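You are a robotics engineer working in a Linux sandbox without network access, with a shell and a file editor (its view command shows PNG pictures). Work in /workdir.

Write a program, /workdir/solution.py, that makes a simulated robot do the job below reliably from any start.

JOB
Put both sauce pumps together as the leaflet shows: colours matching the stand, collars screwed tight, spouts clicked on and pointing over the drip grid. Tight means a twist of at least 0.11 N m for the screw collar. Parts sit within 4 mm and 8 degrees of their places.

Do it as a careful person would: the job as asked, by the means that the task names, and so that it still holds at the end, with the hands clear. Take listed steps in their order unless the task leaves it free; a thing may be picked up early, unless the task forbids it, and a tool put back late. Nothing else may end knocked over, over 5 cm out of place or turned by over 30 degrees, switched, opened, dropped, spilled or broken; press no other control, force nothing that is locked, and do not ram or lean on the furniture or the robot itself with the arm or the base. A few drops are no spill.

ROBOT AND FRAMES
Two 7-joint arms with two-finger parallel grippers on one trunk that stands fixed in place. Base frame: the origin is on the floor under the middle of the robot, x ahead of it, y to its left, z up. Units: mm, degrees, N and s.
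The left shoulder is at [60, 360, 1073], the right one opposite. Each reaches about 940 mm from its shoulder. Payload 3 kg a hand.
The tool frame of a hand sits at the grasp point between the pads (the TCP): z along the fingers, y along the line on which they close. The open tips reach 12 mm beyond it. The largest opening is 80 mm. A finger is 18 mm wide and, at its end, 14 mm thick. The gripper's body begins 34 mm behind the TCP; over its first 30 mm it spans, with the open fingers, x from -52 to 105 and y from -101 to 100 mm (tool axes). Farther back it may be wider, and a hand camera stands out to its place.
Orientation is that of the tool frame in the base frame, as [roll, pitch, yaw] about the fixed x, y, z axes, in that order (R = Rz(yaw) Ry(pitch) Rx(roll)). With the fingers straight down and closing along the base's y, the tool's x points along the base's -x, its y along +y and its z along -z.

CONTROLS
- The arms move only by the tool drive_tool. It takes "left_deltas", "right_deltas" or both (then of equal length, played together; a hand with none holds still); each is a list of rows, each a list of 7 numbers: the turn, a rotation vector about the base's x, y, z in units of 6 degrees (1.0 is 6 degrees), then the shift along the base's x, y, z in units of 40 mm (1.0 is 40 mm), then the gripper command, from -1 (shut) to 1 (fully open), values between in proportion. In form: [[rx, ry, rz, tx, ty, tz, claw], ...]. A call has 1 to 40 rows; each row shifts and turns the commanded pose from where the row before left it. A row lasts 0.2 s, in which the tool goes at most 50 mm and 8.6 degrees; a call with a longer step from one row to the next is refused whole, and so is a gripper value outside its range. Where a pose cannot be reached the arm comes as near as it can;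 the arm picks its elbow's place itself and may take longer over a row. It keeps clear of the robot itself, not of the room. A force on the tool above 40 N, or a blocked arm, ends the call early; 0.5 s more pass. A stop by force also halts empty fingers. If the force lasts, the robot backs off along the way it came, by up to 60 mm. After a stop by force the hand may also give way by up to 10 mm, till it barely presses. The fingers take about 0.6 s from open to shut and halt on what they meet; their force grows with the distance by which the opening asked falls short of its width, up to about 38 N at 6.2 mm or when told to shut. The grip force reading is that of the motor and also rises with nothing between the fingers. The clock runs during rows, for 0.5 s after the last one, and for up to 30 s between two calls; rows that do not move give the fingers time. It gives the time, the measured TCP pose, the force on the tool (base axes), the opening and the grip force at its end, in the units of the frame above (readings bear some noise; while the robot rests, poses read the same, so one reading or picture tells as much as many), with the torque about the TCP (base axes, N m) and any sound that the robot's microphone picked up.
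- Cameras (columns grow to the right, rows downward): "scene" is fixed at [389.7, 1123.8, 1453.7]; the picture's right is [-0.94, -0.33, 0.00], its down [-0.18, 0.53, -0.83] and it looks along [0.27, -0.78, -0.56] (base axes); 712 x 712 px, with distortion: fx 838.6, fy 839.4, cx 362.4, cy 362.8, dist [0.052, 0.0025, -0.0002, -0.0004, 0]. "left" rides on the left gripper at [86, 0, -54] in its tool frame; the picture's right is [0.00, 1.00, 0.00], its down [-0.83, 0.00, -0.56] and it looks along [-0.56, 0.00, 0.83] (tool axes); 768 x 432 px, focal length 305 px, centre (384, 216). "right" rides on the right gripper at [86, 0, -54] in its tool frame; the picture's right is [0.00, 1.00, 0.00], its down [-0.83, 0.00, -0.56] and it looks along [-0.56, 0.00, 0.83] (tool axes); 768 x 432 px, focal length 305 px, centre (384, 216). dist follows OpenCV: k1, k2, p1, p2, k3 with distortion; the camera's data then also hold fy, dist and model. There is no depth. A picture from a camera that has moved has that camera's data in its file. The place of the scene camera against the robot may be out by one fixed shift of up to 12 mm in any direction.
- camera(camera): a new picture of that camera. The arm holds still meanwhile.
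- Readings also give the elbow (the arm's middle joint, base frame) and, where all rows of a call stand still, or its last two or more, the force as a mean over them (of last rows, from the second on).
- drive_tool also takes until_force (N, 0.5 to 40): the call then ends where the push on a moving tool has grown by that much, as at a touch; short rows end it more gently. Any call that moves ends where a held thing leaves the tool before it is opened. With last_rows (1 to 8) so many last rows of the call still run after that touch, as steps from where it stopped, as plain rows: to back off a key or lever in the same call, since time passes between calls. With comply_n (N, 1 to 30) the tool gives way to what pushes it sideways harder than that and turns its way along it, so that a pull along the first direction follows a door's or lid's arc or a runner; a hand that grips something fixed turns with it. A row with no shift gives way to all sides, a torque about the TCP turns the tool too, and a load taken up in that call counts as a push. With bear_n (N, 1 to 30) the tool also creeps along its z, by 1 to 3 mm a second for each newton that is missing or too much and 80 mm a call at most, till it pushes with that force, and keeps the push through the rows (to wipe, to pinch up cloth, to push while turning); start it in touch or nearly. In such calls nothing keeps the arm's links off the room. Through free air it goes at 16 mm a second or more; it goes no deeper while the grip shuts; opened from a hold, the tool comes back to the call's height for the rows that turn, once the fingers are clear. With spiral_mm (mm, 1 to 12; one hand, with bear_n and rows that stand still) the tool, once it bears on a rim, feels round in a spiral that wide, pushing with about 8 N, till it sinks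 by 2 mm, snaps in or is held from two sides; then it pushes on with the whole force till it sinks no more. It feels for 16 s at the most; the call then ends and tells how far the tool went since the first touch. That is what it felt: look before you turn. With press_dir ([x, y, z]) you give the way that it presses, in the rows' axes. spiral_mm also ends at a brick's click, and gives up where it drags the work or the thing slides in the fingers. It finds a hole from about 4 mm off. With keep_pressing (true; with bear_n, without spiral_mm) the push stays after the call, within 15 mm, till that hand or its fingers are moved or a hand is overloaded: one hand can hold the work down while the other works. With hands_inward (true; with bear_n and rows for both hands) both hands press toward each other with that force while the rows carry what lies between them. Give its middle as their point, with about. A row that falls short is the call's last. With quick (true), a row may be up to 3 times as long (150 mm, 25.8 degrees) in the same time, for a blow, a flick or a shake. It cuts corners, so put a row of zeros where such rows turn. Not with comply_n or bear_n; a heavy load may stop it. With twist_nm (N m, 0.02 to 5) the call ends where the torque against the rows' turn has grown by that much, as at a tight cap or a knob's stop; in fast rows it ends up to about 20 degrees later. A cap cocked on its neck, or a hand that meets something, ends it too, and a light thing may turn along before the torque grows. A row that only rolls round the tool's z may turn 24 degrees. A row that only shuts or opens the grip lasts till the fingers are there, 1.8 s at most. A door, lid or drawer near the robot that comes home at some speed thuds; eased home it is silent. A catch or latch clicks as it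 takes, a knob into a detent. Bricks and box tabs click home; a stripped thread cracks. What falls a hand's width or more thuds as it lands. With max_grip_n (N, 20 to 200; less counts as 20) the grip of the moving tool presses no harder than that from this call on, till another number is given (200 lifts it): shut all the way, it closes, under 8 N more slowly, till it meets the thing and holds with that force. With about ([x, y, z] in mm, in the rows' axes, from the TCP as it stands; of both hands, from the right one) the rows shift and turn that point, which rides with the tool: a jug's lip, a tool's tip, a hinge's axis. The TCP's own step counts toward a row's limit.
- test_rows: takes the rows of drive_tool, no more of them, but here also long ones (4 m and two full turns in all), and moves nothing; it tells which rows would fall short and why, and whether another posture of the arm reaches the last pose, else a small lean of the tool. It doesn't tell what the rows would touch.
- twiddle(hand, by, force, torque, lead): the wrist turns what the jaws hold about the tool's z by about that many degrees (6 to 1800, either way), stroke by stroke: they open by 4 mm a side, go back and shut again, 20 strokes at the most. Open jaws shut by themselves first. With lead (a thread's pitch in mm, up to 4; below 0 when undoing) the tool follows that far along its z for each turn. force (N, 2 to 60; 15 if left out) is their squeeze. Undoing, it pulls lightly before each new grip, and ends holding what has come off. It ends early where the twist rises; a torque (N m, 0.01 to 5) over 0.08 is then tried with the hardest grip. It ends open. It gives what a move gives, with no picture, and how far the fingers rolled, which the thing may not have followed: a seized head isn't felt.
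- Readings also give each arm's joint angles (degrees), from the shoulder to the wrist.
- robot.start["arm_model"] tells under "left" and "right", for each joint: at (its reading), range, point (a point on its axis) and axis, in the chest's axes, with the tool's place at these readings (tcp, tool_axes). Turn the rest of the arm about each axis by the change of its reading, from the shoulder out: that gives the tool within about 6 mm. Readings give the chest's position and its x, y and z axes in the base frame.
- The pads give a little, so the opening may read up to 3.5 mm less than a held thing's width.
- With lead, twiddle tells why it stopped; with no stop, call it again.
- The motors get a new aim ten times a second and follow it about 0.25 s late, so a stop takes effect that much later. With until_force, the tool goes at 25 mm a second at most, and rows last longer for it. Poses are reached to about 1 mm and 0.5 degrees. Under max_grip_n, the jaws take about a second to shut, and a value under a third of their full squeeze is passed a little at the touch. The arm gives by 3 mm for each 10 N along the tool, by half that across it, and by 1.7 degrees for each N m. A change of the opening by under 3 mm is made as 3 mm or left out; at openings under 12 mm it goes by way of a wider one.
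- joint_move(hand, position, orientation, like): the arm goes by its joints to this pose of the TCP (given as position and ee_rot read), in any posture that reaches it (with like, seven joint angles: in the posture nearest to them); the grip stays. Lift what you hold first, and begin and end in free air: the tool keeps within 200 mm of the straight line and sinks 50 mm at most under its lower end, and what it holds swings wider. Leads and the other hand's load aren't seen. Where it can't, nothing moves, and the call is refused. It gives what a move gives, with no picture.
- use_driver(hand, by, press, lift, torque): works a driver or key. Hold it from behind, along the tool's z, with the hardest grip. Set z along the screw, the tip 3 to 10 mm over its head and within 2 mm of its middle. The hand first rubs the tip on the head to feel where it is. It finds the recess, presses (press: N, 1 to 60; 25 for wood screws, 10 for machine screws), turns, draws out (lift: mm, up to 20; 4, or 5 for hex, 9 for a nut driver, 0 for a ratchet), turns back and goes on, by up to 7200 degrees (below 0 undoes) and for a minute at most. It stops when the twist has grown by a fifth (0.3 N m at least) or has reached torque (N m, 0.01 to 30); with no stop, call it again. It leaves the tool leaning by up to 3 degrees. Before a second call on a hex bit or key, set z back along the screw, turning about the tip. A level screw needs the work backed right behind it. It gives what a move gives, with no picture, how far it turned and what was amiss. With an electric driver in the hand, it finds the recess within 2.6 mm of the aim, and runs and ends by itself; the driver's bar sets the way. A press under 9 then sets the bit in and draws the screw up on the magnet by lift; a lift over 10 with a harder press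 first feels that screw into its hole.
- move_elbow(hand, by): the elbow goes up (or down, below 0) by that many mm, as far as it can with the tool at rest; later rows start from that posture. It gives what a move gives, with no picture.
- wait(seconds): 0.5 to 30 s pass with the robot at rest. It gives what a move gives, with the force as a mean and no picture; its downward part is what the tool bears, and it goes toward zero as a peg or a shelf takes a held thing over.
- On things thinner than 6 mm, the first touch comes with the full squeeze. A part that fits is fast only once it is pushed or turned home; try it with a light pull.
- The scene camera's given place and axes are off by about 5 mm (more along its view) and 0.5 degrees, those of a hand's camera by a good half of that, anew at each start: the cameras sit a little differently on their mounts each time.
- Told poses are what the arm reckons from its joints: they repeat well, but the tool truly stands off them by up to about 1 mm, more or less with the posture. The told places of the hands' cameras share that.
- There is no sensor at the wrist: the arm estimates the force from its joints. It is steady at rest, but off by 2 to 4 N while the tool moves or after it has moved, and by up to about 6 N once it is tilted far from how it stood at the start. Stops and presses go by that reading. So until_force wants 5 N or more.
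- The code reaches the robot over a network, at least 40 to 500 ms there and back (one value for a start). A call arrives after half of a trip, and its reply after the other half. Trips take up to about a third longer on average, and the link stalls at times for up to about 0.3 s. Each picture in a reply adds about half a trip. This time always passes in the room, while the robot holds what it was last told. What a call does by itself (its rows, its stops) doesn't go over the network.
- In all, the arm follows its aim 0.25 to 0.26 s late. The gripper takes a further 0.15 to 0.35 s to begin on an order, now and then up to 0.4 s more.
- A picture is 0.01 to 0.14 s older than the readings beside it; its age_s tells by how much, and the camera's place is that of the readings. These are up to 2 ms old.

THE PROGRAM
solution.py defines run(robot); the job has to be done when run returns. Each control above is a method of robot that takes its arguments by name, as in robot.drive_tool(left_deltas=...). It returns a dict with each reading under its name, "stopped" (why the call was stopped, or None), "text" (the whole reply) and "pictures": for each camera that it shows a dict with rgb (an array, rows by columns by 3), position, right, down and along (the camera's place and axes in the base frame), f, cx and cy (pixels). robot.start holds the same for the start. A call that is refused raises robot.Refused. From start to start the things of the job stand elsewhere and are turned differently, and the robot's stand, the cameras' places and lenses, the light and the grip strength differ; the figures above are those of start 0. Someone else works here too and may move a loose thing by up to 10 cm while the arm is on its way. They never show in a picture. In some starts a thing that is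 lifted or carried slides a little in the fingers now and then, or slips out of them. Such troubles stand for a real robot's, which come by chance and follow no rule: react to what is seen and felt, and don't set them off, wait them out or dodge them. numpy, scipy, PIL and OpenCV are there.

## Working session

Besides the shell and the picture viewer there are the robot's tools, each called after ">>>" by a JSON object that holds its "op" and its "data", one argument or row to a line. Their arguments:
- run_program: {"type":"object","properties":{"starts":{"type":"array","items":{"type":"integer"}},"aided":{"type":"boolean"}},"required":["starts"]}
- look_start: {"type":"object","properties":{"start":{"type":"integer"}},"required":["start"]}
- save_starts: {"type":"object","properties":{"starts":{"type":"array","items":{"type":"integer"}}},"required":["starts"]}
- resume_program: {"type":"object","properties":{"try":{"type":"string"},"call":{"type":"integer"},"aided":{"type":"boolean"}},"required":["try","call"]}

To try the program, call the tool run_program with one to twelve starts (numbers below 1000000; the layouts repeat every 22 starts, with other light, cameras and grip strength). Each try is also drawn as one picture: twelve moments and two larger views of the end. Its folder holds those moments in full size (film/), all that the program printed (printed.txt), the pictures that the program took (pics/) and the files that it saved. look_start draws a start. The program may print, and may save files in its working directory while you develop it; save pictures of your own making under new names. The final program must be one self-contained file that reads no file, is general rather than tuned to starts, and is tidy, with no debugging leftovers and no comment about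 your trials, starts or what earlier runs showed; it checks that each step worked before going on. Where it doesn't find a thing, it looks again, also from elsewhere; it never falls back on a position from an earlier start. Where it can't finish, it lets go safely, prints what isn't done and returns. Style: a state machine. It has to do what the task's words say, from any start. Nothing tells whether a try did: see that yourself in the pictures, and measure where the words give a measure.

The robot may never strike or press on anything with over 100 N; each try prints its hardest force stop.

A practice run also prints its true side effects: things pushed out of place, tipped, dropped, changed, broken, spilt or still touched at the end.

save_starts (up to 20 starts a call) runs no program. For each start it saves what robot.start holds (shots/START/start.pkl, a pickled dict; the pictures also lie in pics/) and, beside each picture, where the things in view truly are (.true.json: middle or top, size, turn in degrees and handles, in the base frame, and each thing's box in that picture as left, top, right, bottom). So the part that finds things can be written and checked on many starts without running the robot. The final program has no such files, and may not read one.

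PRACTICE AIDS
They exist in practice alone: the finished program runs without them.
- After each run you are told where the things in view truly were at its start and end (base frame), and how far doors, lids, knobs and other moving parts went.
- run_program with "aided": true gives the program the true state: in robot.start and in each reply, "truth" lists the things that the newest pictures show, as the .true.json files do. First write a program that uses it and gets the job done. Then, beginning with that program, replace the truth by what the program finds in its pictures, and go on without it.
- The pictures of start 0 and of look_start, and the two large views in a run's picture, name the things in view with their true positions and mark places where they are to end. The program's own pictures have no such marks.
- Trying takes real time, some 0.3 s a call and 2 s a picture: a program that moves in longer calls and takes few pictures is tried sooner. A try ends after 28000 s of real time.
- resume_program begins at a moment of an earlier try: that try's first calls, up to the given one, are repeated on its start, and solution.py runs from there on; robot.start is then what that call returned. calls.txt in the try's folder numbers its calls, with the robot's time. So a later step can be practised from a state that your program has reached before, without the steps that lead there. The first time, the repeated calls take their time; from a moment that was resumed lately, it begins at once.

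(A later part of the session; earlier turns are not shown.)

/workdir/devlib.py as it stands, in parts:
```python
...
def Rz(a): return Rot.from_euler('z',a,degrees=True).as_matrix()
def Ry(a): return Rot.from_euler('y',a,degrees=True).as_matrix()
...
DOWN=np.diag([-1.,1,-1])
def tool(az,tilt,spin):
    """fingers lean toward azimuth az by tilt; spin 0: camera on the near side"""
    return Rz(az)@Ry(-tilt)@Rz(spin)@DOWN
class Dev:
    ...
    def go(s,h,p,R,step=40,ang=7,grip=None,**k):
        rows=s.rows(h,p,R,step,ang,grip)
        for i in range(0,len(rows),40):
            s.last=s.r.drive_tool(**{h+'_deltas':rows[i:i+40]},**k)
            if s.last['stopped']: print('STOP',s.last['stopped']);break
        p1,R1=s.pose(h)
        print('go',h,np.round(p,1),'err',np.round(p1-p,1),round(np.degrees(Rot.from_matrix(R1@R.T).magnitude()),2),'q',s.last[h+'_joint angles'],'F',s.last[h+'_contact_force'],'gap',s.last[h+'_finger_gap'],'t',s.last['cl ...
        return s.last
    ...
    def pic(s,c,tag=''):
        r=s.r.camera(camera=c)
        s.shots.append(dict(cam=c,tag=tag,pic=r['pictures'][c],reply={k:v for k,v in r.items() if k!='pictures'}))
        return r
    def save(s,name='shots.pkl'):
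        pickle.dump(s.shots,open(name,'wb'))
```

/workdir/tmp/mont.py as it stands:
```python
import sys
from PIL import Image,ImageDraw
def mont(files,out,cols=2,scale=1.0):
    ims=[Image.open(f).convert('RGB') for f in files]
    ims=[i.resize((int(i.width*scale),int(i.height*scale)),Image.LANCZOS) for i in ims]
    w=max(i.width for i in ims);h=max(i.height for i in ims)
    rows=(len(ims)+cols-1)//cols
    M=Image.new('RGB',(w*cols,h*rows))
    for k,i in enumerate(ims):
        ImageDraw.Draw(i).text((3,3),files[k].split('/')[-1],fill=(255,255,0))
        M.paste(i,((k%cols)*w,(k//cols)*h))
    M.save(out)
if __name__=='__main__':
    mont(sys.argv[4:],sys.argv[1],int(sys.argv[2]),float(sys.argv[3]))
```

```bash
cd /workdir/runs/004_start0; grep -B3 -A3 STOP printed.txt; ls pics/*.png | tr '\n' ' '; python3 - <<'E'
import pickle,sys
sys.path.insert(0,'/workdir/tmp')
from PIL import Image
import numpy as np
S=pickle.load(open('shots.pkl','rb'))
for i,s in enumerate(S): Image.fromarray(s['pic']['rgb']).save(f's{i:02d}.png'); print(i,s['tag'],s['pic']['position'],s['pic']['age_s'])
from mont import mont
mont([f's{i:02d}.png' for i in (14,15,16,17,18,19,20,21)],'/workdir/tmp/a.png')
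mont([f's{i:02d}.png' for i in (9,11,12,22,23,24)],'/workdir/tmp/b.png')
E
```

```text
go left [700 356 815] err [ 0.2 -1.4  0.5] 0.14 q [-24.3, 40.4, 26.4, 105.1, -26.4, 40.7, 6.9] F [0.1, -0.3, 1.9] gap 79.6 t 69.8
go left [700.2 354.6 900. ] err [-0.4  0.4 -0.2] 0.22 q [-28.5, 31.7, 31.8, 106.2, -21.9, 48.1, 4.3] F [0.2, -1.0, 0.3] gap 79.6 t 71.6
go left [725 564 900] err [ 0.7 -1.  -0.3] 0.33 q [-43.9, 41.9, 33.2, 90.5, -26.0, 55.4, -46.5] F [-0.9, 1.9, 0.7] gap 79.6 t 74.4
STOP stopped in row 3 (left hand): the force on the tool passed its limit at 94 N (the readings are from after the stop); the commanded pose is now the measured one
go left [725 564 795] err [1.3 0.  8.1] 0.41 q [-40.2, 50.7, 27.9, 89.5, -30.0, 47.2, -44.3] F [-1.0, 0.4, 2.5] gap 79.6 t 76.0
go left [726.3 564.  900. ] err [-0.2  0.7 -0.9] 0.33 q [-42.4, 41.5, 31.3, 90.2, -24.9, 55.4, -47.2] F [0.6, 0.7, 0.1] gap 79.6 t 78.8
go left [725 564 900] err [-0.2 -0.5  0.6] 0.3 q [-29.6, 37.5, 15.2, 91.2, -11.7, 53.1, 35.8] F [0.0, 1.2, -0.5] gap 79.6 t 82.2
pics/000_left.png pics/000_right.png pics/000_scene.png pics/004_left.png pics/006_left.png pics/009_left.png pics/011_left.png pics/014_left.png pics/016_left.png pics/019_left.png pics/021_left.png pics/024_left.png pics/027_left.png pics/030_left.png pics/032_left.png pics/034_left.png pics/037_left.png pics/042_left.png pics/047_left.png pics/052_left.png pics/057_left.png pics/062_left.png pics/067_left.png pics/072_left.png pics/077_left.png pics/082_left.png pics/087_left.png pics/094_left.png pics/097_left.png 0 over [ 513.6  499.1 1055.5] 0.045
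1 cal [675.4 405.2 984.4] 0.036
2 cal [735.3 394.6 984.9] 0.022
3 cal [645.2 436.7 985.4] 0.025
4 cal [653.1 535.8 985. ] 0.028
5 cal [734.6 566.3 985.2] 0.022
6 cal [801.7 510.4 985.1] 0.049
7 cal [735.6 565.3 985.1] 0.043
8 cal [654.2 535.7 984.8] 0.028
9 fing [613.4 520.5 954.6] 0.036
10 fing [613.4 520.5 954.6] 0.023
11 fing [613.4 520.5 954.6] 0.04
12 fing [613.4 520.5 954.6] 0.033
13 fing [613.4 520.5 954.6] 0.039
14 spring [525.7 456.8 855.2] 0.028
15 spring [501.9 456.4 805.7] 0.046
16 collar [636.3 495.6 846.1] 0.047
17 plunger [614.6 369.5 870.1] 0.036
18 spout [663.8 623.2 858.3] 0.051
19 spout [665.1 501.4 849.7] 0.033
20 ball [646.  644.4 844.8] 0.035
21 jar [729.5 607.7 918.3] 0.044
22 jar [787.8 715.6 932.9] 0.054
23 barrel [798.2 377.8 912.8] 0.04
24 barrel [970.1 379.5 983.4] 0.04
25 over [ 825.   400.2 1069.5] 0.036
```

View /workdir/tmp/a.png

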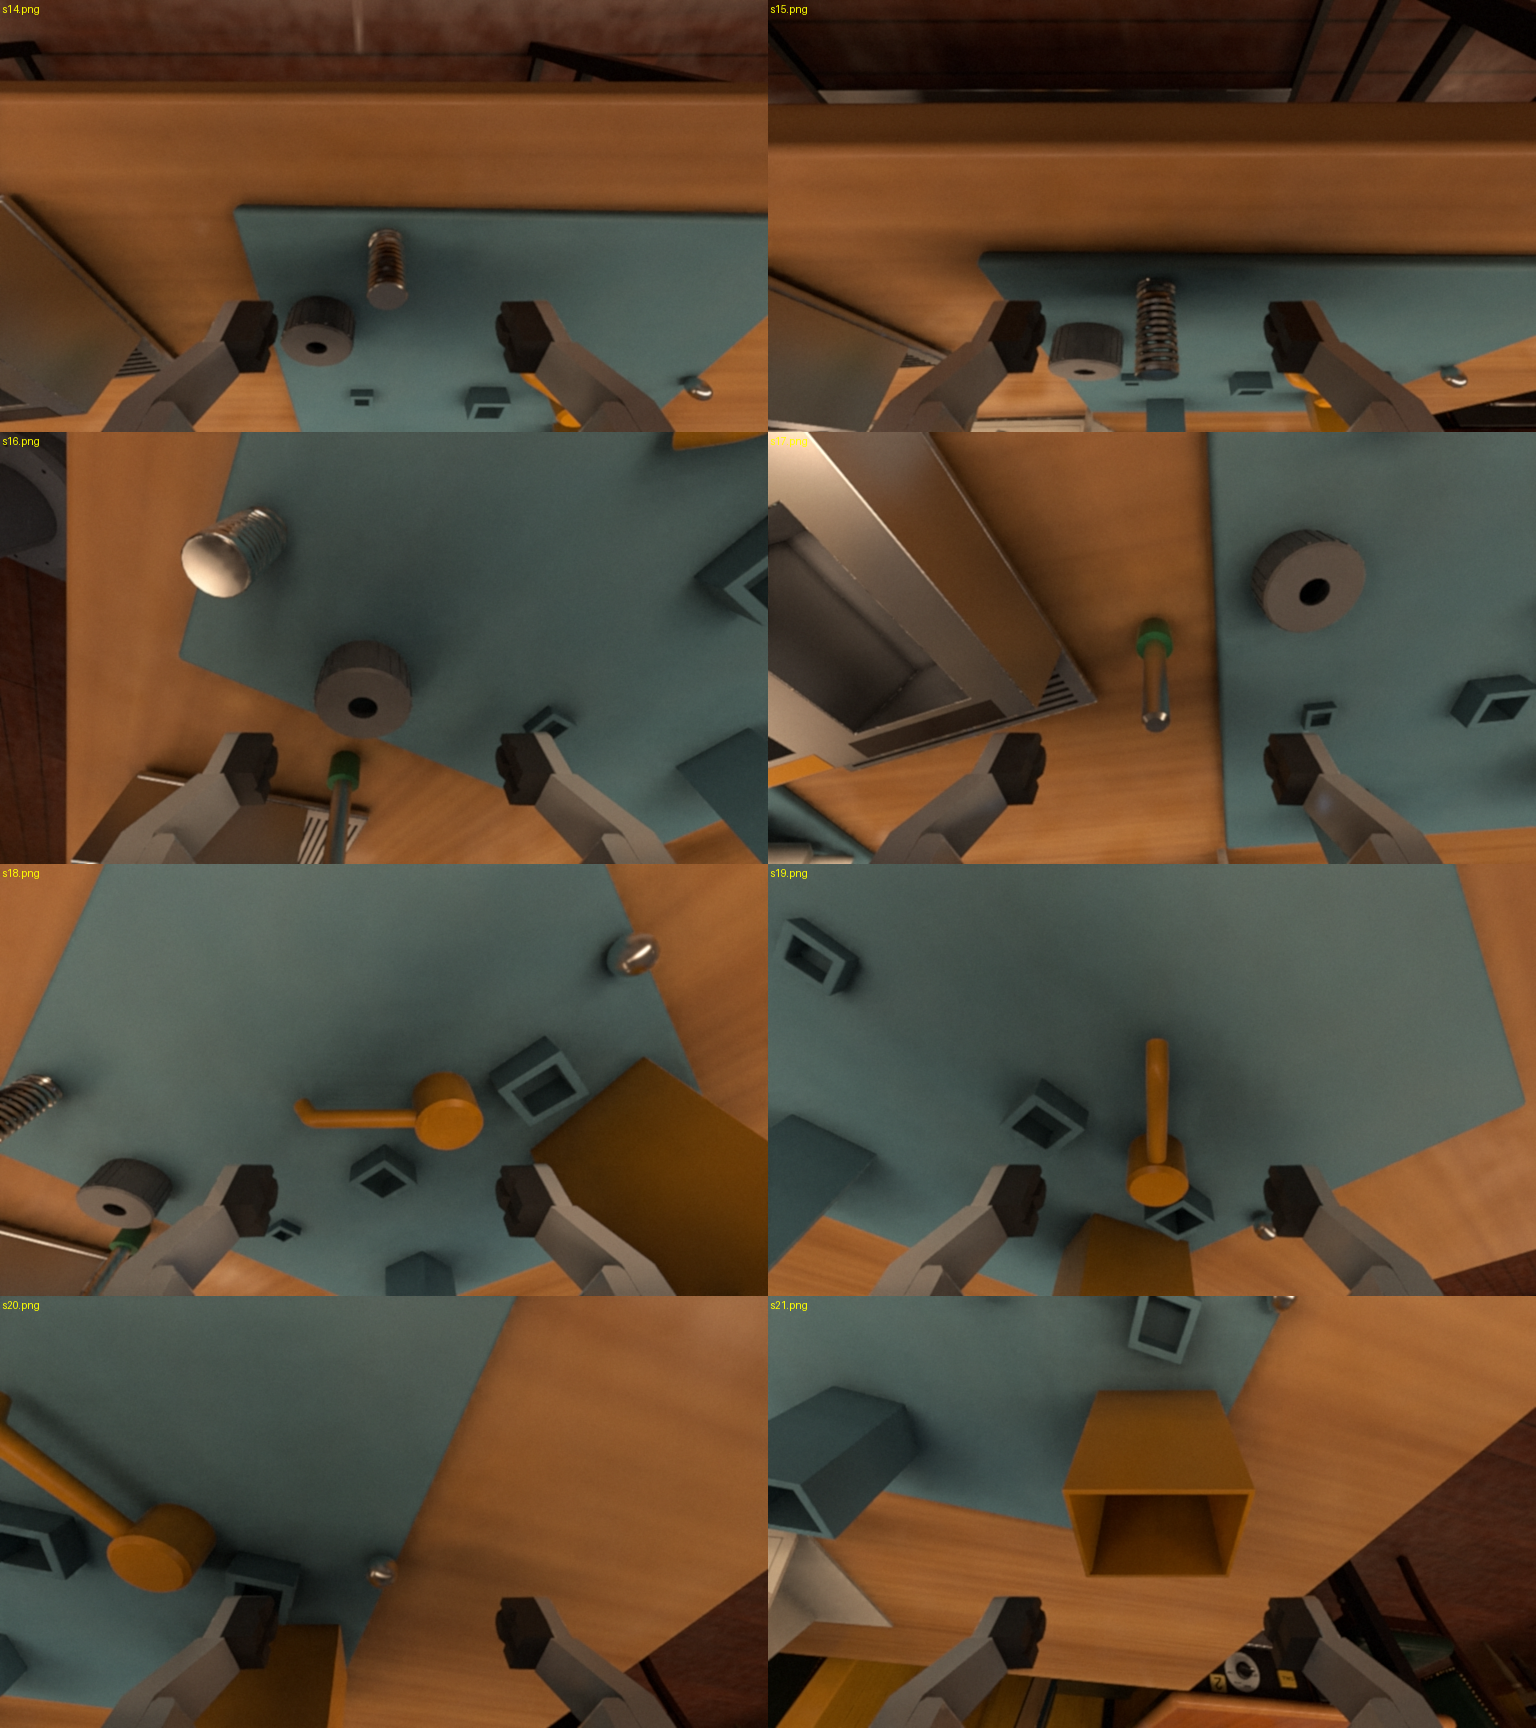

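View /workdir/tmp/b.png

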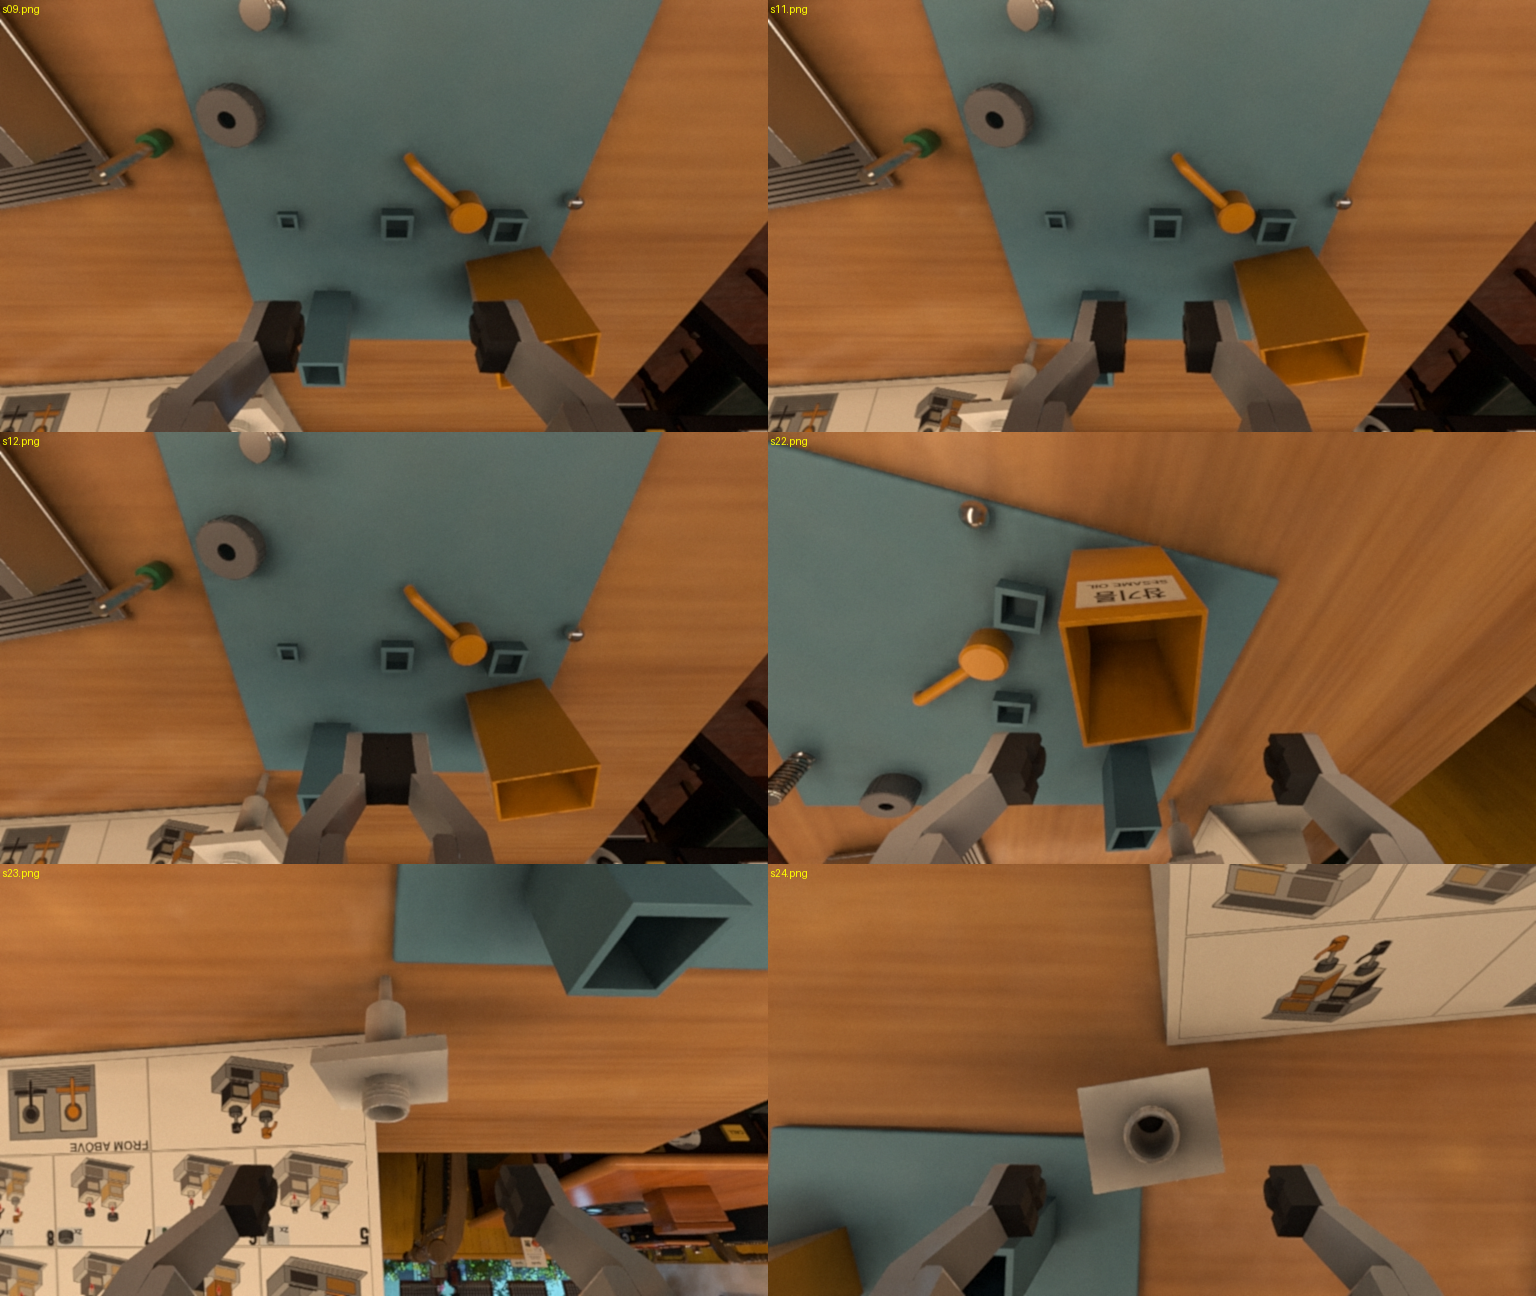

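```bash
cd /workdir; cat > tmp/tri.py <<'E'
import pickle,numpy as np
np.set_printoptions(precision=1,suppress=True,linewidth=150)
def ray(p,uv):
    r=(uv[0]-p['cx'])/p['f']*p['right']+(uv[1]-p['cy'])/p['f']*p['down']+p['along']
    return r/np.linalg.norm(r)
def back(p,uv,z):
    r=ray(p,uv); return p['position']+r*(z-p['position'][2])/r[2]
def tri(obs):
    A=np.zeros((3,3));b=np.zeros(3)
    for p,uv in obs:
        r=ray(p,uv);M=np.eye(3)-np.outer(r,r);A+=M;b+=M@p['position']
    return np.linalg.solve(A,b)
E
python3 - <<'E'
import sys;sys.path.insert(0,'/workdir/tmp')
from tri import *
from PIL import Image
S=[s['pic'] for s in pickle.load(open('runs/004_start0/shots.pkl','rb'))]
for uv,z in [((288,220),753),((397,226),762),((508,230),762),((323,375),824)]: print(back(S[9],uv,z))
print(back(S[14],(236,209),748),back(S[22],(1277-768,578-432),748),back(S[23],(394,961-864),748))
A=[s['pic'] for s in pickle.load(open('runs/003_start0/shots.pkl','rb'))]
def crop(p,box,k): return Image.fromarray(p['rgb']).crop(box).resize(((box[2]-box[0])*k,(box[3]-box[1])*k),Image.BICUBIC)
M=Image.new('RGB',(1600,1400))
M.paste(crop(S[15],(350,260,430,400),5),(0,0))
M.paste(crop(S[17],(350,170,430,310),5),(400,0))
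M.paste(crop(S[23],(300,100,460,270),4),(800,0))
M.paste(crop(A[4],(0,0,320,170),3),(0,700))
M.paste(crop(S[12],(280,290,500,432),3),(940,700))
M.save('tmp/a.png')
E
```

```text
[754.5 443.7 753. ]
[754.  531.2 762. ]
[758. 619. 762.]
[856.6 472.  824. ]
[595.1 395.2 748. ] [926.1 671.7 748. ] [925.9 384.5 748. ]
```

View /workdir/tmp/a.png

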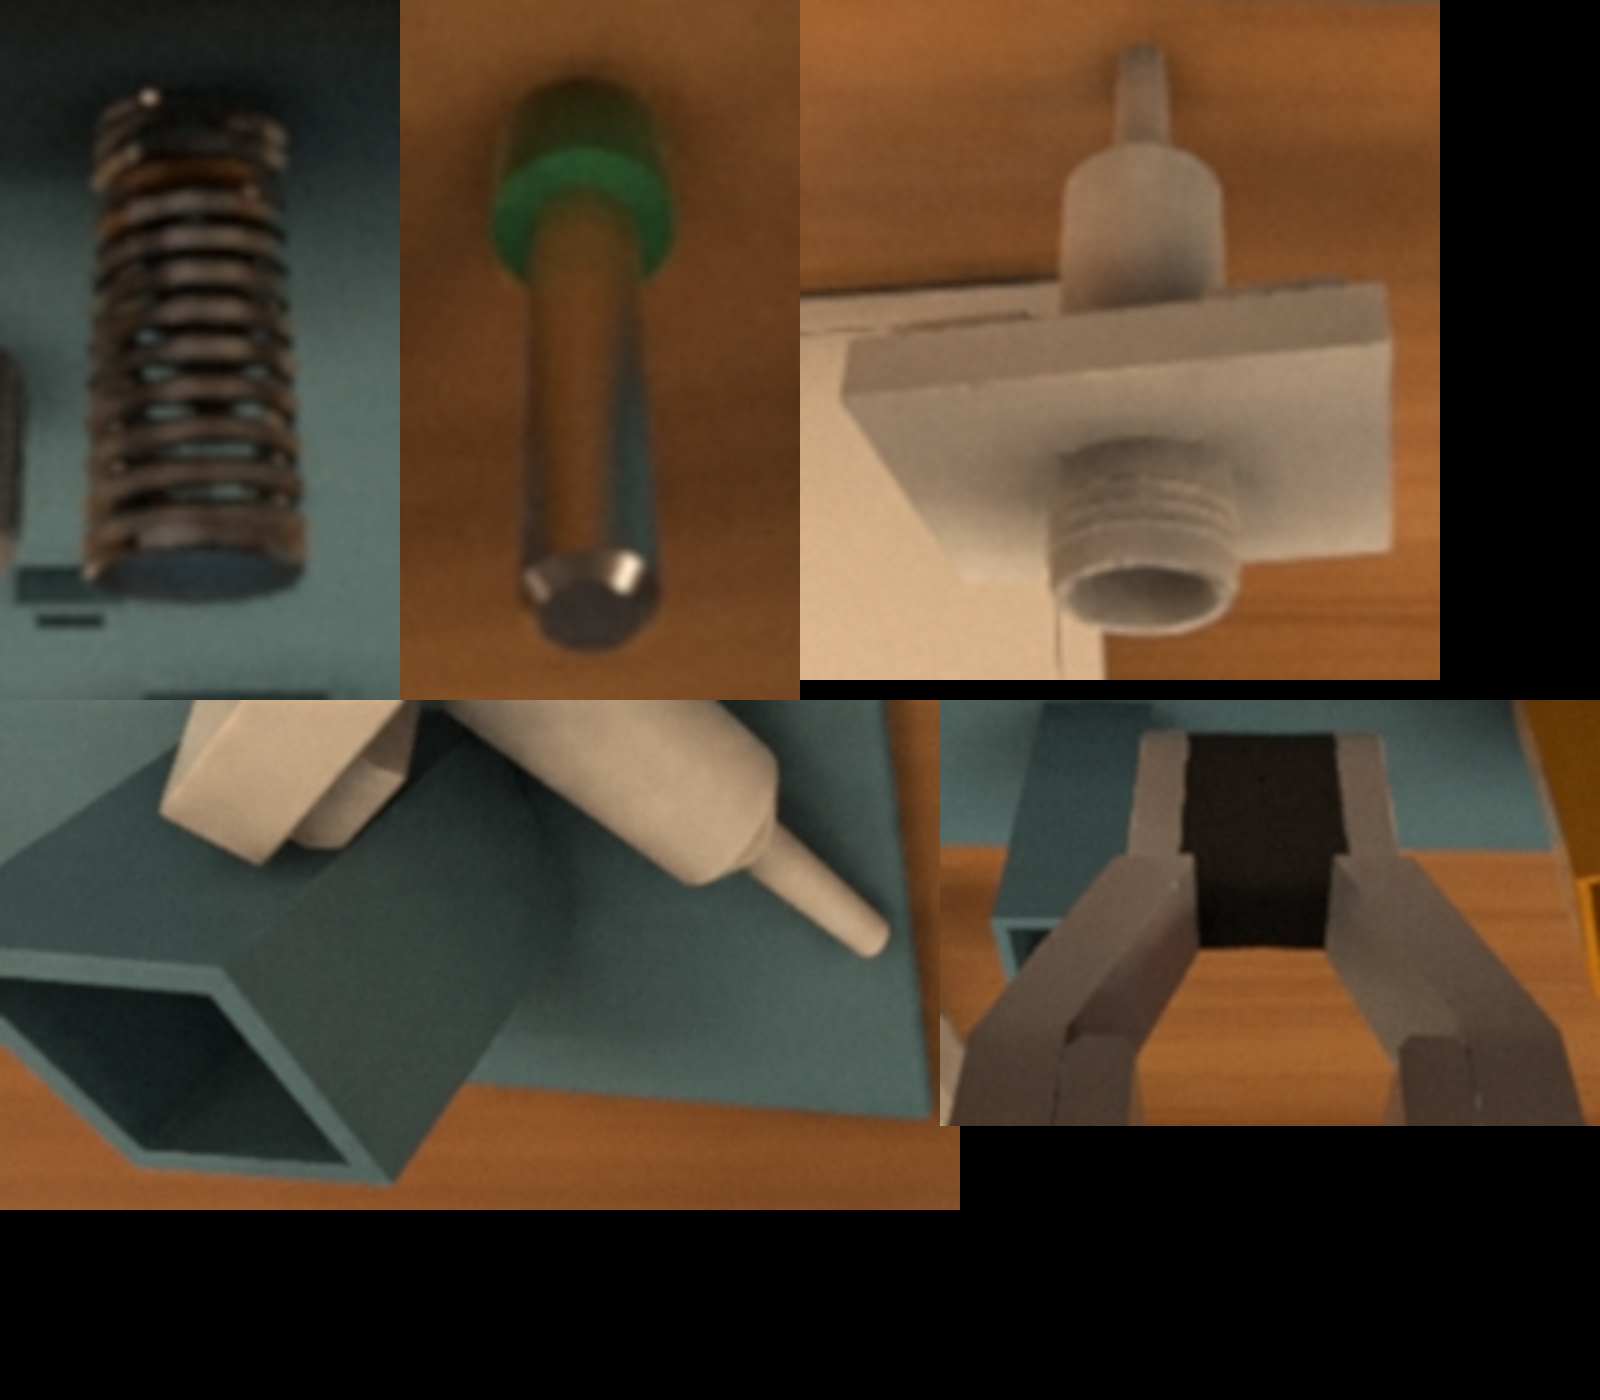

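```bash
cd /workdir; cat > tmp/e3.py <<'E'
def run(robot):
    d=Dev(robot); t0=time.time()
    d.go('right',[400,-400,1100],DOWN)
    # right camera looks along +y, level
    Rr=Rz(90)@Ry(-(90-34.17))@DOWN
    d.go('right',[600,-100,1050],Rr)
    for sp in (0,45,90,0,-90,-135,-179):
        d.go('left',[600,160,1010],tool(0,0,sp)); d.pic('right','grip')
    d.go('left',[600,160,1010],tool(0,0,-90),grip=-1); d.pic('right','grip')
    d.go('left',[600,160,1110],tool(0,0,-90),grip=1); d.pic('right','grip')
    d.go('left',[600,160,1110],tool(0,0,0),grip=1); d.pic('right','grip')
    d.go('left',[450,600,1050],DOWN)
    d.go('right',[600,-100,1000],DOWN); d.pic('right','over')
    for sp in (-60,-100,-30,40,100,160,100,40):
        d.go('right',[700,-80,930],tool(0,0,sp)); d.pic('right','cal')
    for p,R in (([780,60,900],tool(20,20,0)),([800,80,880],tool(20,20,-70)),([780,0,900],tool(20,10,0)),([760,-60,900],tool(20,10,60)),([780,-200,900],tool(0,10,0)),([660,-200,850],tool(0,0,0))):
        d.go('right',p,R); d.pic('right','near')
    d.save()
    print(time.time()-t0)
E
cat devlib.py tmp/e3.py > solution.py
```

```text
(no output)
```

>>> {"op": "run_program", "data": {
  "starts": [0]
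}}

```text
start 0: the program ran to its end; ended at 85 s after 53 calls; force stops 0; side effects: none; picture: runs/005_start0/film.png
truly, at the start (base frame, mm): pump stand middle [677.0, 211.0, 765.0], turned 101.0 degrees; sesame oil jar middle [821.0, 635.0, 793.0], turned 16.0 degrees; pump barrel middle [946.0, 378.0, 793.0], turned -170.0 degrees; valve ball middle [736.0, 669.0, 755.0], turned -139.0 degrees; pump spring middle [613.0, 457.0, 765.0], turned -151.0 degrees; pump plunger middle [691.0, 356.0, 771.0], turned 12.0 degrees; soy sauce jar middle [805.0, -214.0, 793.0], turned 118.0 degrees; pump barrel middle [834.0, 16.0, 767.0], turned -149.0 degrees; valve ball middle [686.0, -29.0, 755.0], turned -99.0 degrees; pump spring middle [693.0, -74.0, 765.0], turned -87.0 degrees; pump plunger middle [715.0, -145.0, 779.0], turned -141.0 degrees; screw collar middle [669.0, 421.0, 757.0], turned 70.0 degrees; sesame oil spout middle [725.0, 564.0, 759.0], turned -44.0 degrees; screw collar middle [690.0, 34.0, 757.0], turned -37.0 degrees; soy sauce spout middle [673.0, -241.0, 759.0], turned 4.0 degrees; pump rack middle [751.0, -85.0, 782.0], turned -95.0 degrees
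truly, at the end (base frame, mm): pump stand middle [677.0, 211.0, 765.0], turned 101.0 degrees; sesame oil jar middle [821.0, 635.0, 793.0], turned 16.0 degrees; pump barrel middle [946.0, 378.0, 793.0], turned -170.0 degrees; valve ball middle [736.0, 669.0, 755.0], turned -139.0 degrees; pump spring middle [613.0, 457.0, 765.0], turned -151.0 degrees; pump plunger middle [691.0, 356.0, 771.0], turned 12.0 degrees; soy sauce jar middle [829.0, -165.0, 793.0], turned 117.0 degrees; pump barrel middle [834.0, 16.0, 767.0], turned -149.0 degrees; valve ball middle [686.0, -29.0, 755.0], turned -99.0 degrees; pump spring middle [693.0, -74.0, 765.0], turned -87.0 degrees; pump plunger middle [715.0, -145.0, 779.0], turned -141.0 degrees; screw collar middle [669.0, 421.0, 757.0], turned 70.0 degrees; sesame oil spout middle [725.0, 564.0, 759.0], turned -44.0 degrees; screw collar middle [690.0, 34.0, 757.0], turned -37.0 degrees; soy sauce spout middle [673.0, -241.0, 759.0], turned 4.0 degrees; pump rack middle [751.0, -85.0, 782.0], turned -95.0 degrees
 -22.3, 57.8, -53.9] F [0.1, 1.2, -0.5] gap 0.0 t 33.8
go left [ 600  160 1110] err [-0.2  0.6  0.9] 0.33 q [-52.5, 12.8, 77.8, 108.3, -13.4, 69.3, -60.5] F [-1.1, 0.9, 0.4] gap 79.8 t 35.7
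go left [ 600  160 1110] err [-0.4 -0.1 -0.9] 0.37 q [-39.1, 6.9, 61.7, 108.6, -6.2, 68.4, 24.8] F [0.1, 1.1, 0.7] gap 79.8 t 39.6
go left [ 450  600 1050] err [-0.2  0.9  0.9] 0.44 q [-59.3, -15.7, 26.4, 137.2, 8.5, 57.0, -38.7] F [0.0, -0.1, 0.2] gap 79.8 t 43.2
go right [ 600 -100 1000] err [-1.1 -0.5 -1. ] 0.42 q [151.8, -22.6, -121.6, 112.4, -22.6, 57.1, 40.9] F [0.9, 0.2, 0.7] gap 80.0 t 47.8
go right [700 -80 930] err [-0.6 -0.3  0.9] 0.1 q [163.6, -48.7, -126.8, 87.8, -41.6, 64.9, 105.6] F [0.6, 0.1, -0.5] gap 80.0 t 50.9
go right [700 -80 930] err [-0.4 -1.4  0.7] 26.6 q [163.8, -48.4, -127.2, 87.8, -41.2, 64.8, 118.8] F [0.8, 0.1, 0.3] gap 80.0 t 52.8
go right [700 -80 930] err [ 0.2  0.1 -0.2] 0.22 q [160.5, -53.1, -120.7, 86.7, -47.8, 68.3, 78.2] F [0.3, 0.0, -0.7] gap 80.0 t 55.5
go right [700 -80 930] err [ 0.8 -0.7 -0.2] 0.3 q [157.1, -59.1, -113.0, 85.9, -55.9, 72.9, 11.4] F [0.6, -0.4, -0.7] gap 80.0 t 58.9
go right [700 -80 930] err [ 0.4  0.4 -0.1] 0.14 q [155.1, -64.3, -107.1, 85.5, -62.2, 76.8, -46.8] F [0.6, -0.7, -0.3] gap 80.0 t 62.0
go right [700 -80 930] err [0.1 0.9 0.2] 0.32 q [153.9, -68.4, -102.7, 85.3, -67.2, 80.0, -105.5] F [0.9, 0.2, -1.5] gap 80.0 t 65.0
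go right [700 -80 930] err [-0.1 -0.1 -0.4] 0.42 q [154.8, -64.1, -107.3, 85.9, -61.8, 76.2, -46.5] F [1.3, -0.9, -0.4] gap 80.0 t 68.1
go right [700 -80 930] err [-0.1  0.  -0.4] 0.24 q [156.9, -59.1, -112.8, 86.2, -56.1, 72.8, 11.6] F [0.3, 0.9, 0.3] gap 80.0 t 71.1
go right [780  60 900] err [-33.  -58.8  12.4] 11.98 q [163.9, -85.9, -91.2, 73.2, -91.8, 80.2, 29.0] F [2.4, 0.5, 0.2] gap 80.0 t 73.2
go right [800  80 880] err [-52.9 -79.6  32. ] 77.71 q [163.6, -85.8, -91.4, 73.8, -92.3, 79.7, 30.4] F [1.9, -0.1, 0.2] gap 80.0 t 74.8
go right [780   0 900] err [-33.    0.7  12. ] 7.79 q [163.6, -85.8, -91.4, 73.8, -92.3, 79.7, 30.4] F [1.8, -0.1, 0.1] gap 80.0 t 76.2
go right [760 -60 900] err [ 0.2 -0.7  1.2] 0.44 q [157.6, -85.9, -92.0, 76.3, -91.1, 81.0, -26.1] F [1.5, -0.3, -1.2] gap 80.0 t 79.1
go right [ 780 -200  900] err [-0.3  0.7 -1.2] 0.41 q [143.0, -81.4, -95.9, 83.9, -88.0, 78.3, 47.4] F [2.2, 0.1, -0.9] gap 80.0 t 82.8
go right [ 660 -200  850] err [ 0.2 -1.   0.2] 0.51 q [131.0, -82.0, -96.9, 105.9, -84.5, 80.9, 55.9] F [1.9, -0.5, 0.5] gap 80.0 t 84.8
70.9496521949768
```

```bash
cd /workdir/runs/005_start0; head -16 printed.txt; python3 - <<'E'
import pickle,sys
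sys.path.insert(0,'/workdir/tmp')
from PIL import Image
import numpy as np
S=pickle.load(open('shots.pkl','rb'))
for i,s in enumerate(S): Image.fromarray(s['pic']['rgb']).save(f's{i:02d}.png')
for i in range(10): Image.fromarray(S[i]['pic']['rgb']).rotate(180).crop((184,0,584,400)).save(f'g{i:02d}.png')
from mont import mont
mont([f'g{i:02d}.png' for i in (0,1,2,4,6,7,8,9)],'/workdir/tmp/a.png',3,1.3)
E
```

```text
go right [ 400 -400 1100] err [0.4 1.4 0.6] 0.0 q [14.5, -40.8, -18.1, 149.9, -12.5, 69.9, 4.9] F [0.4, -0.6, -0.8] gap 80.0 t 3.5
go right [ 600 -100 1050] err [-0.4 -0.1 -0.9] 0.36 q [119.1, -36.6, -96.4, 125.0, 29.5, 35.8, -97.3] F [1.7, -1.7, 1.7] gap 80.0 t 7.2
go left [ 600  160 1010] err [-0.4  0.3  0.5] 0.17 q [-31.0, 13.6, 53.7, 117.0, -13.4, 55.6, 29.8] F [-0.7, 0.7, 1.2] gap 80.0 t 11.6
go left [ 600  160 1010] err [ 0.3 -0.3  0.3] 0.1 q [-24.1, 12.1, 46.3, 116.9, -10.6, 55.2, 72.8] F [-0.6, -0.5, 1.0] gap 80.0 t 14.3
go left [ 600  160 1010] err [ 0.3  0.  -0.1] 0.58 q [-18.1, 10.8, 40.0, 117.2, -8.9, 54.6, 116.1] F [-0.6, 0.2, 1.2] gap 80.0 t 17.0
go left [ 600  160 1010] err [0.6 0.1 0.2] 0.14 q [-30.7, 13.9, 53.5, 116.8, -13.6, 55.6, 29.9] F [0.1, -1.0, 1.1] gap 80.0 t 20.8
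go left [ 600  160 1010] err [ 0.5 -0.1  0.2] 0.33 q [-42.9, 20.3, 67.6, 116.5, -22.6, 57.4, -54.2] F [-0.8, -0.1, 1.0] gap 80.0 t 24.7
go left [ 600  160 1010] err [ 0.   0.6 -0.6] 0.14 q [-49.1, 28.5, 76.1, 115.7, -32.1, 61.1, -92.8] F [-0.1, 0.8, 1.9] gap 80.0 t 27.3
go left [ 600  160 1010] err [-0.2 -0.2  0.4] 0.2 q [-51.7, 36.4, 81.6, 114.9, -40.5, 65.3, -131.5] F [-0.9, -0.5, 1.0] gap 80.0 t 29.9
go left [ 600  160 1010] err [-0.3 -0.3  0.2] 0.49 q [-43.1, 20.6, 67.8, 116.3, -22.3, 57.8, -53.9] F [0.1, 1.2, -0.5] gap 0.0 t 33.8
go left [ 600  160 1110] err [-0.2  0.6  0.9] 0.33 q [-52.5, 12.8, 77.8, 108.3, -13.4, 69.3, -60.5] F [-1.1, 0.9, 0.4] gap 79.8 t 35.7
go left [ 600  160 1110] err [-0.4 -0.1 -0.9] 0.37 q [-39.1, 6.9, 61.7, 108.6, -6.2, 68.4, 24.8] F [0.1, 1.1, 0.7] gap 79.8 t 39.6
go left [ 450  600 1050] err [-0.2  0.9  0.9] 0.44 q [-59.3, -15.7, 26.4, 137.2, 8.5, 57.0, -38.7] F [0.0, -0.1, 0.2] gap 79.8 t 43.2
go right [ 600 -100 1000] err [-1.1 -0.5 -1. ] 0.42 q [151.8, -22.6, -121.6, 112.4, -22.6, 57.1, 40.9] F [0.9, 0.2, 0.7] gap 80.0 t 47.8
go right [700 -80 930] err [-0.6 -0.3  0.9] 0.1 q [163.6, -48.7, -126.8, 87.8, -41.6, 64.9, 105.6] F [0.6, 0.1, -0.5] gap 80.0 t 50.9
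go right [700 -80 930] err [-0.4 -1.4  0.7] 26.6 q [163.8, -48.4, -127.2, 87.8, -41.2, 64.8, 118.8] F [0.8, 0.1, 0.3] gap 80.0 t 52.8
```

View /workdir/tmp/a.png

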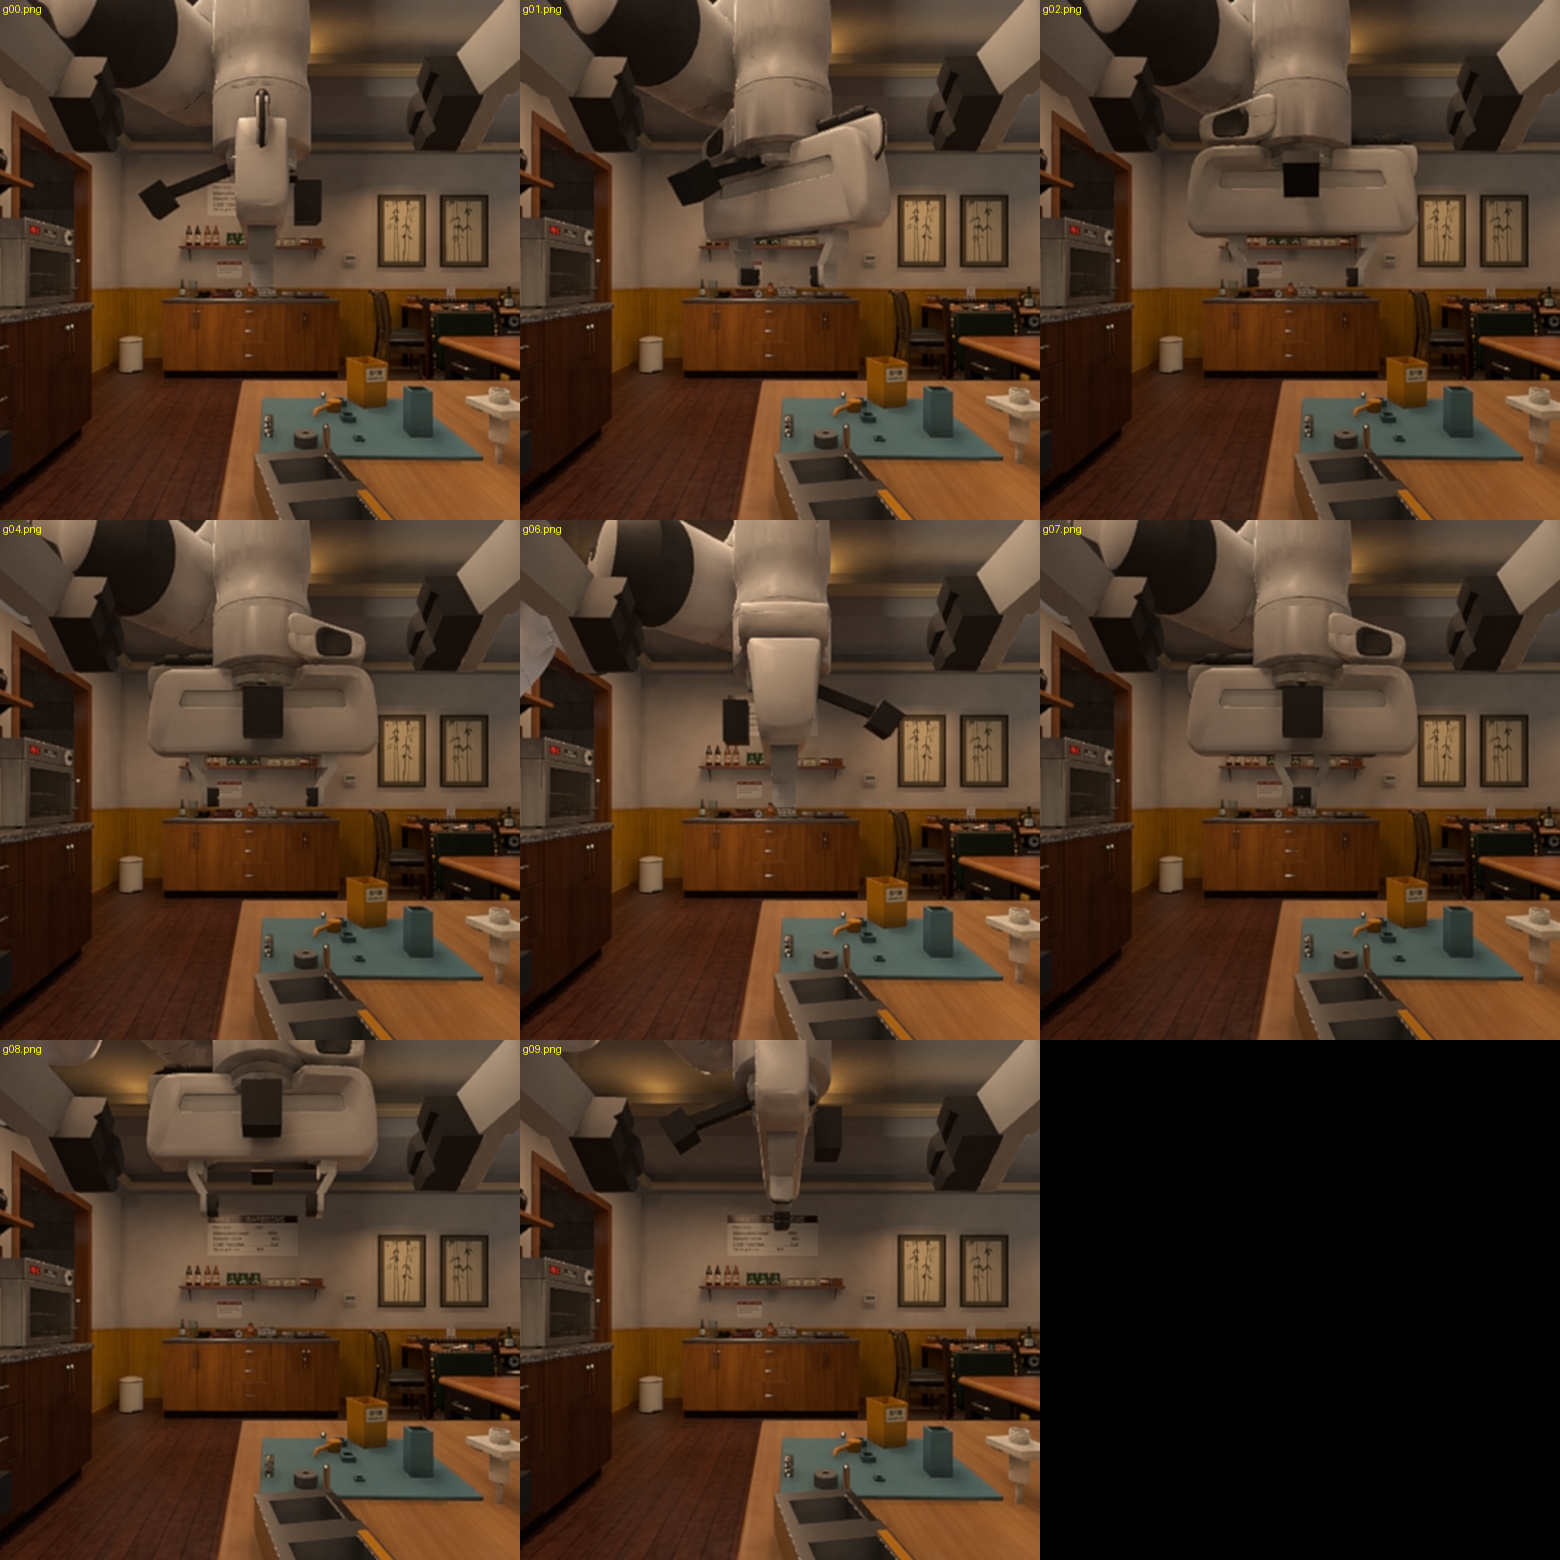

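```bash
cd /workdir; python3 - <<'E'
import sys;sys.path.insert(0,'/workdir/tmp')
from tri import *
import cv2
from PIL import Image
S=pickle.load(open('runs/005_start0/shots.pkl','rb'))
# orthorectify on plane y=160, 4px/mm
out=[]
for i in (0,4):
    p=S[i]['pic']; xs=np.arange(-130,130,1/3); zs=np.arange(220,-25,-1/3)
    X,Z=np.meshgrid(xs,zs); P=np.stack([600+X,160+0*X,1010+Z],-1)-p['position']
    u=p['cx']+p['f']*(P@p['right'])/(P@p['along']); v=p['cy']+p['f']*(P@p['down'])/(P@p['along'])
    im=cv2.remap(p['rgb'],u.astype('f4'),v.astype('f4'),cv2.INTER_CUBIC)
    im=np.clip(im*1.8,0,255).astype('u1')
    for x in range(-120,130,20):
        cv2.line(im,(int((x+130)*3),0),(int((x+130)*3),800),(0,255,255) if x==0 else (0,120,120),1); cv2.putText(im,str(x),(int((x+130)*3),730),0,0.4,(255,255,0))
    for z in range(-20,220,20):
        cv2.line(im,(0,int((220-z)*3)),(800,int((220-z)*3)),(0,255,255) if z==0 else (0,120,120),1); cv2.putText(im,str(z),(0,int((220-z)*3)),0,0.4,(255,255,0))
    out.append(im); print(p['position'])
Image.fromarray(np.hstack(out)).save('tmp/a.png')
E
```

```text
[ 600.8 -193.5 1007.7]
[ 600.7 -193.5 1007.7]
```

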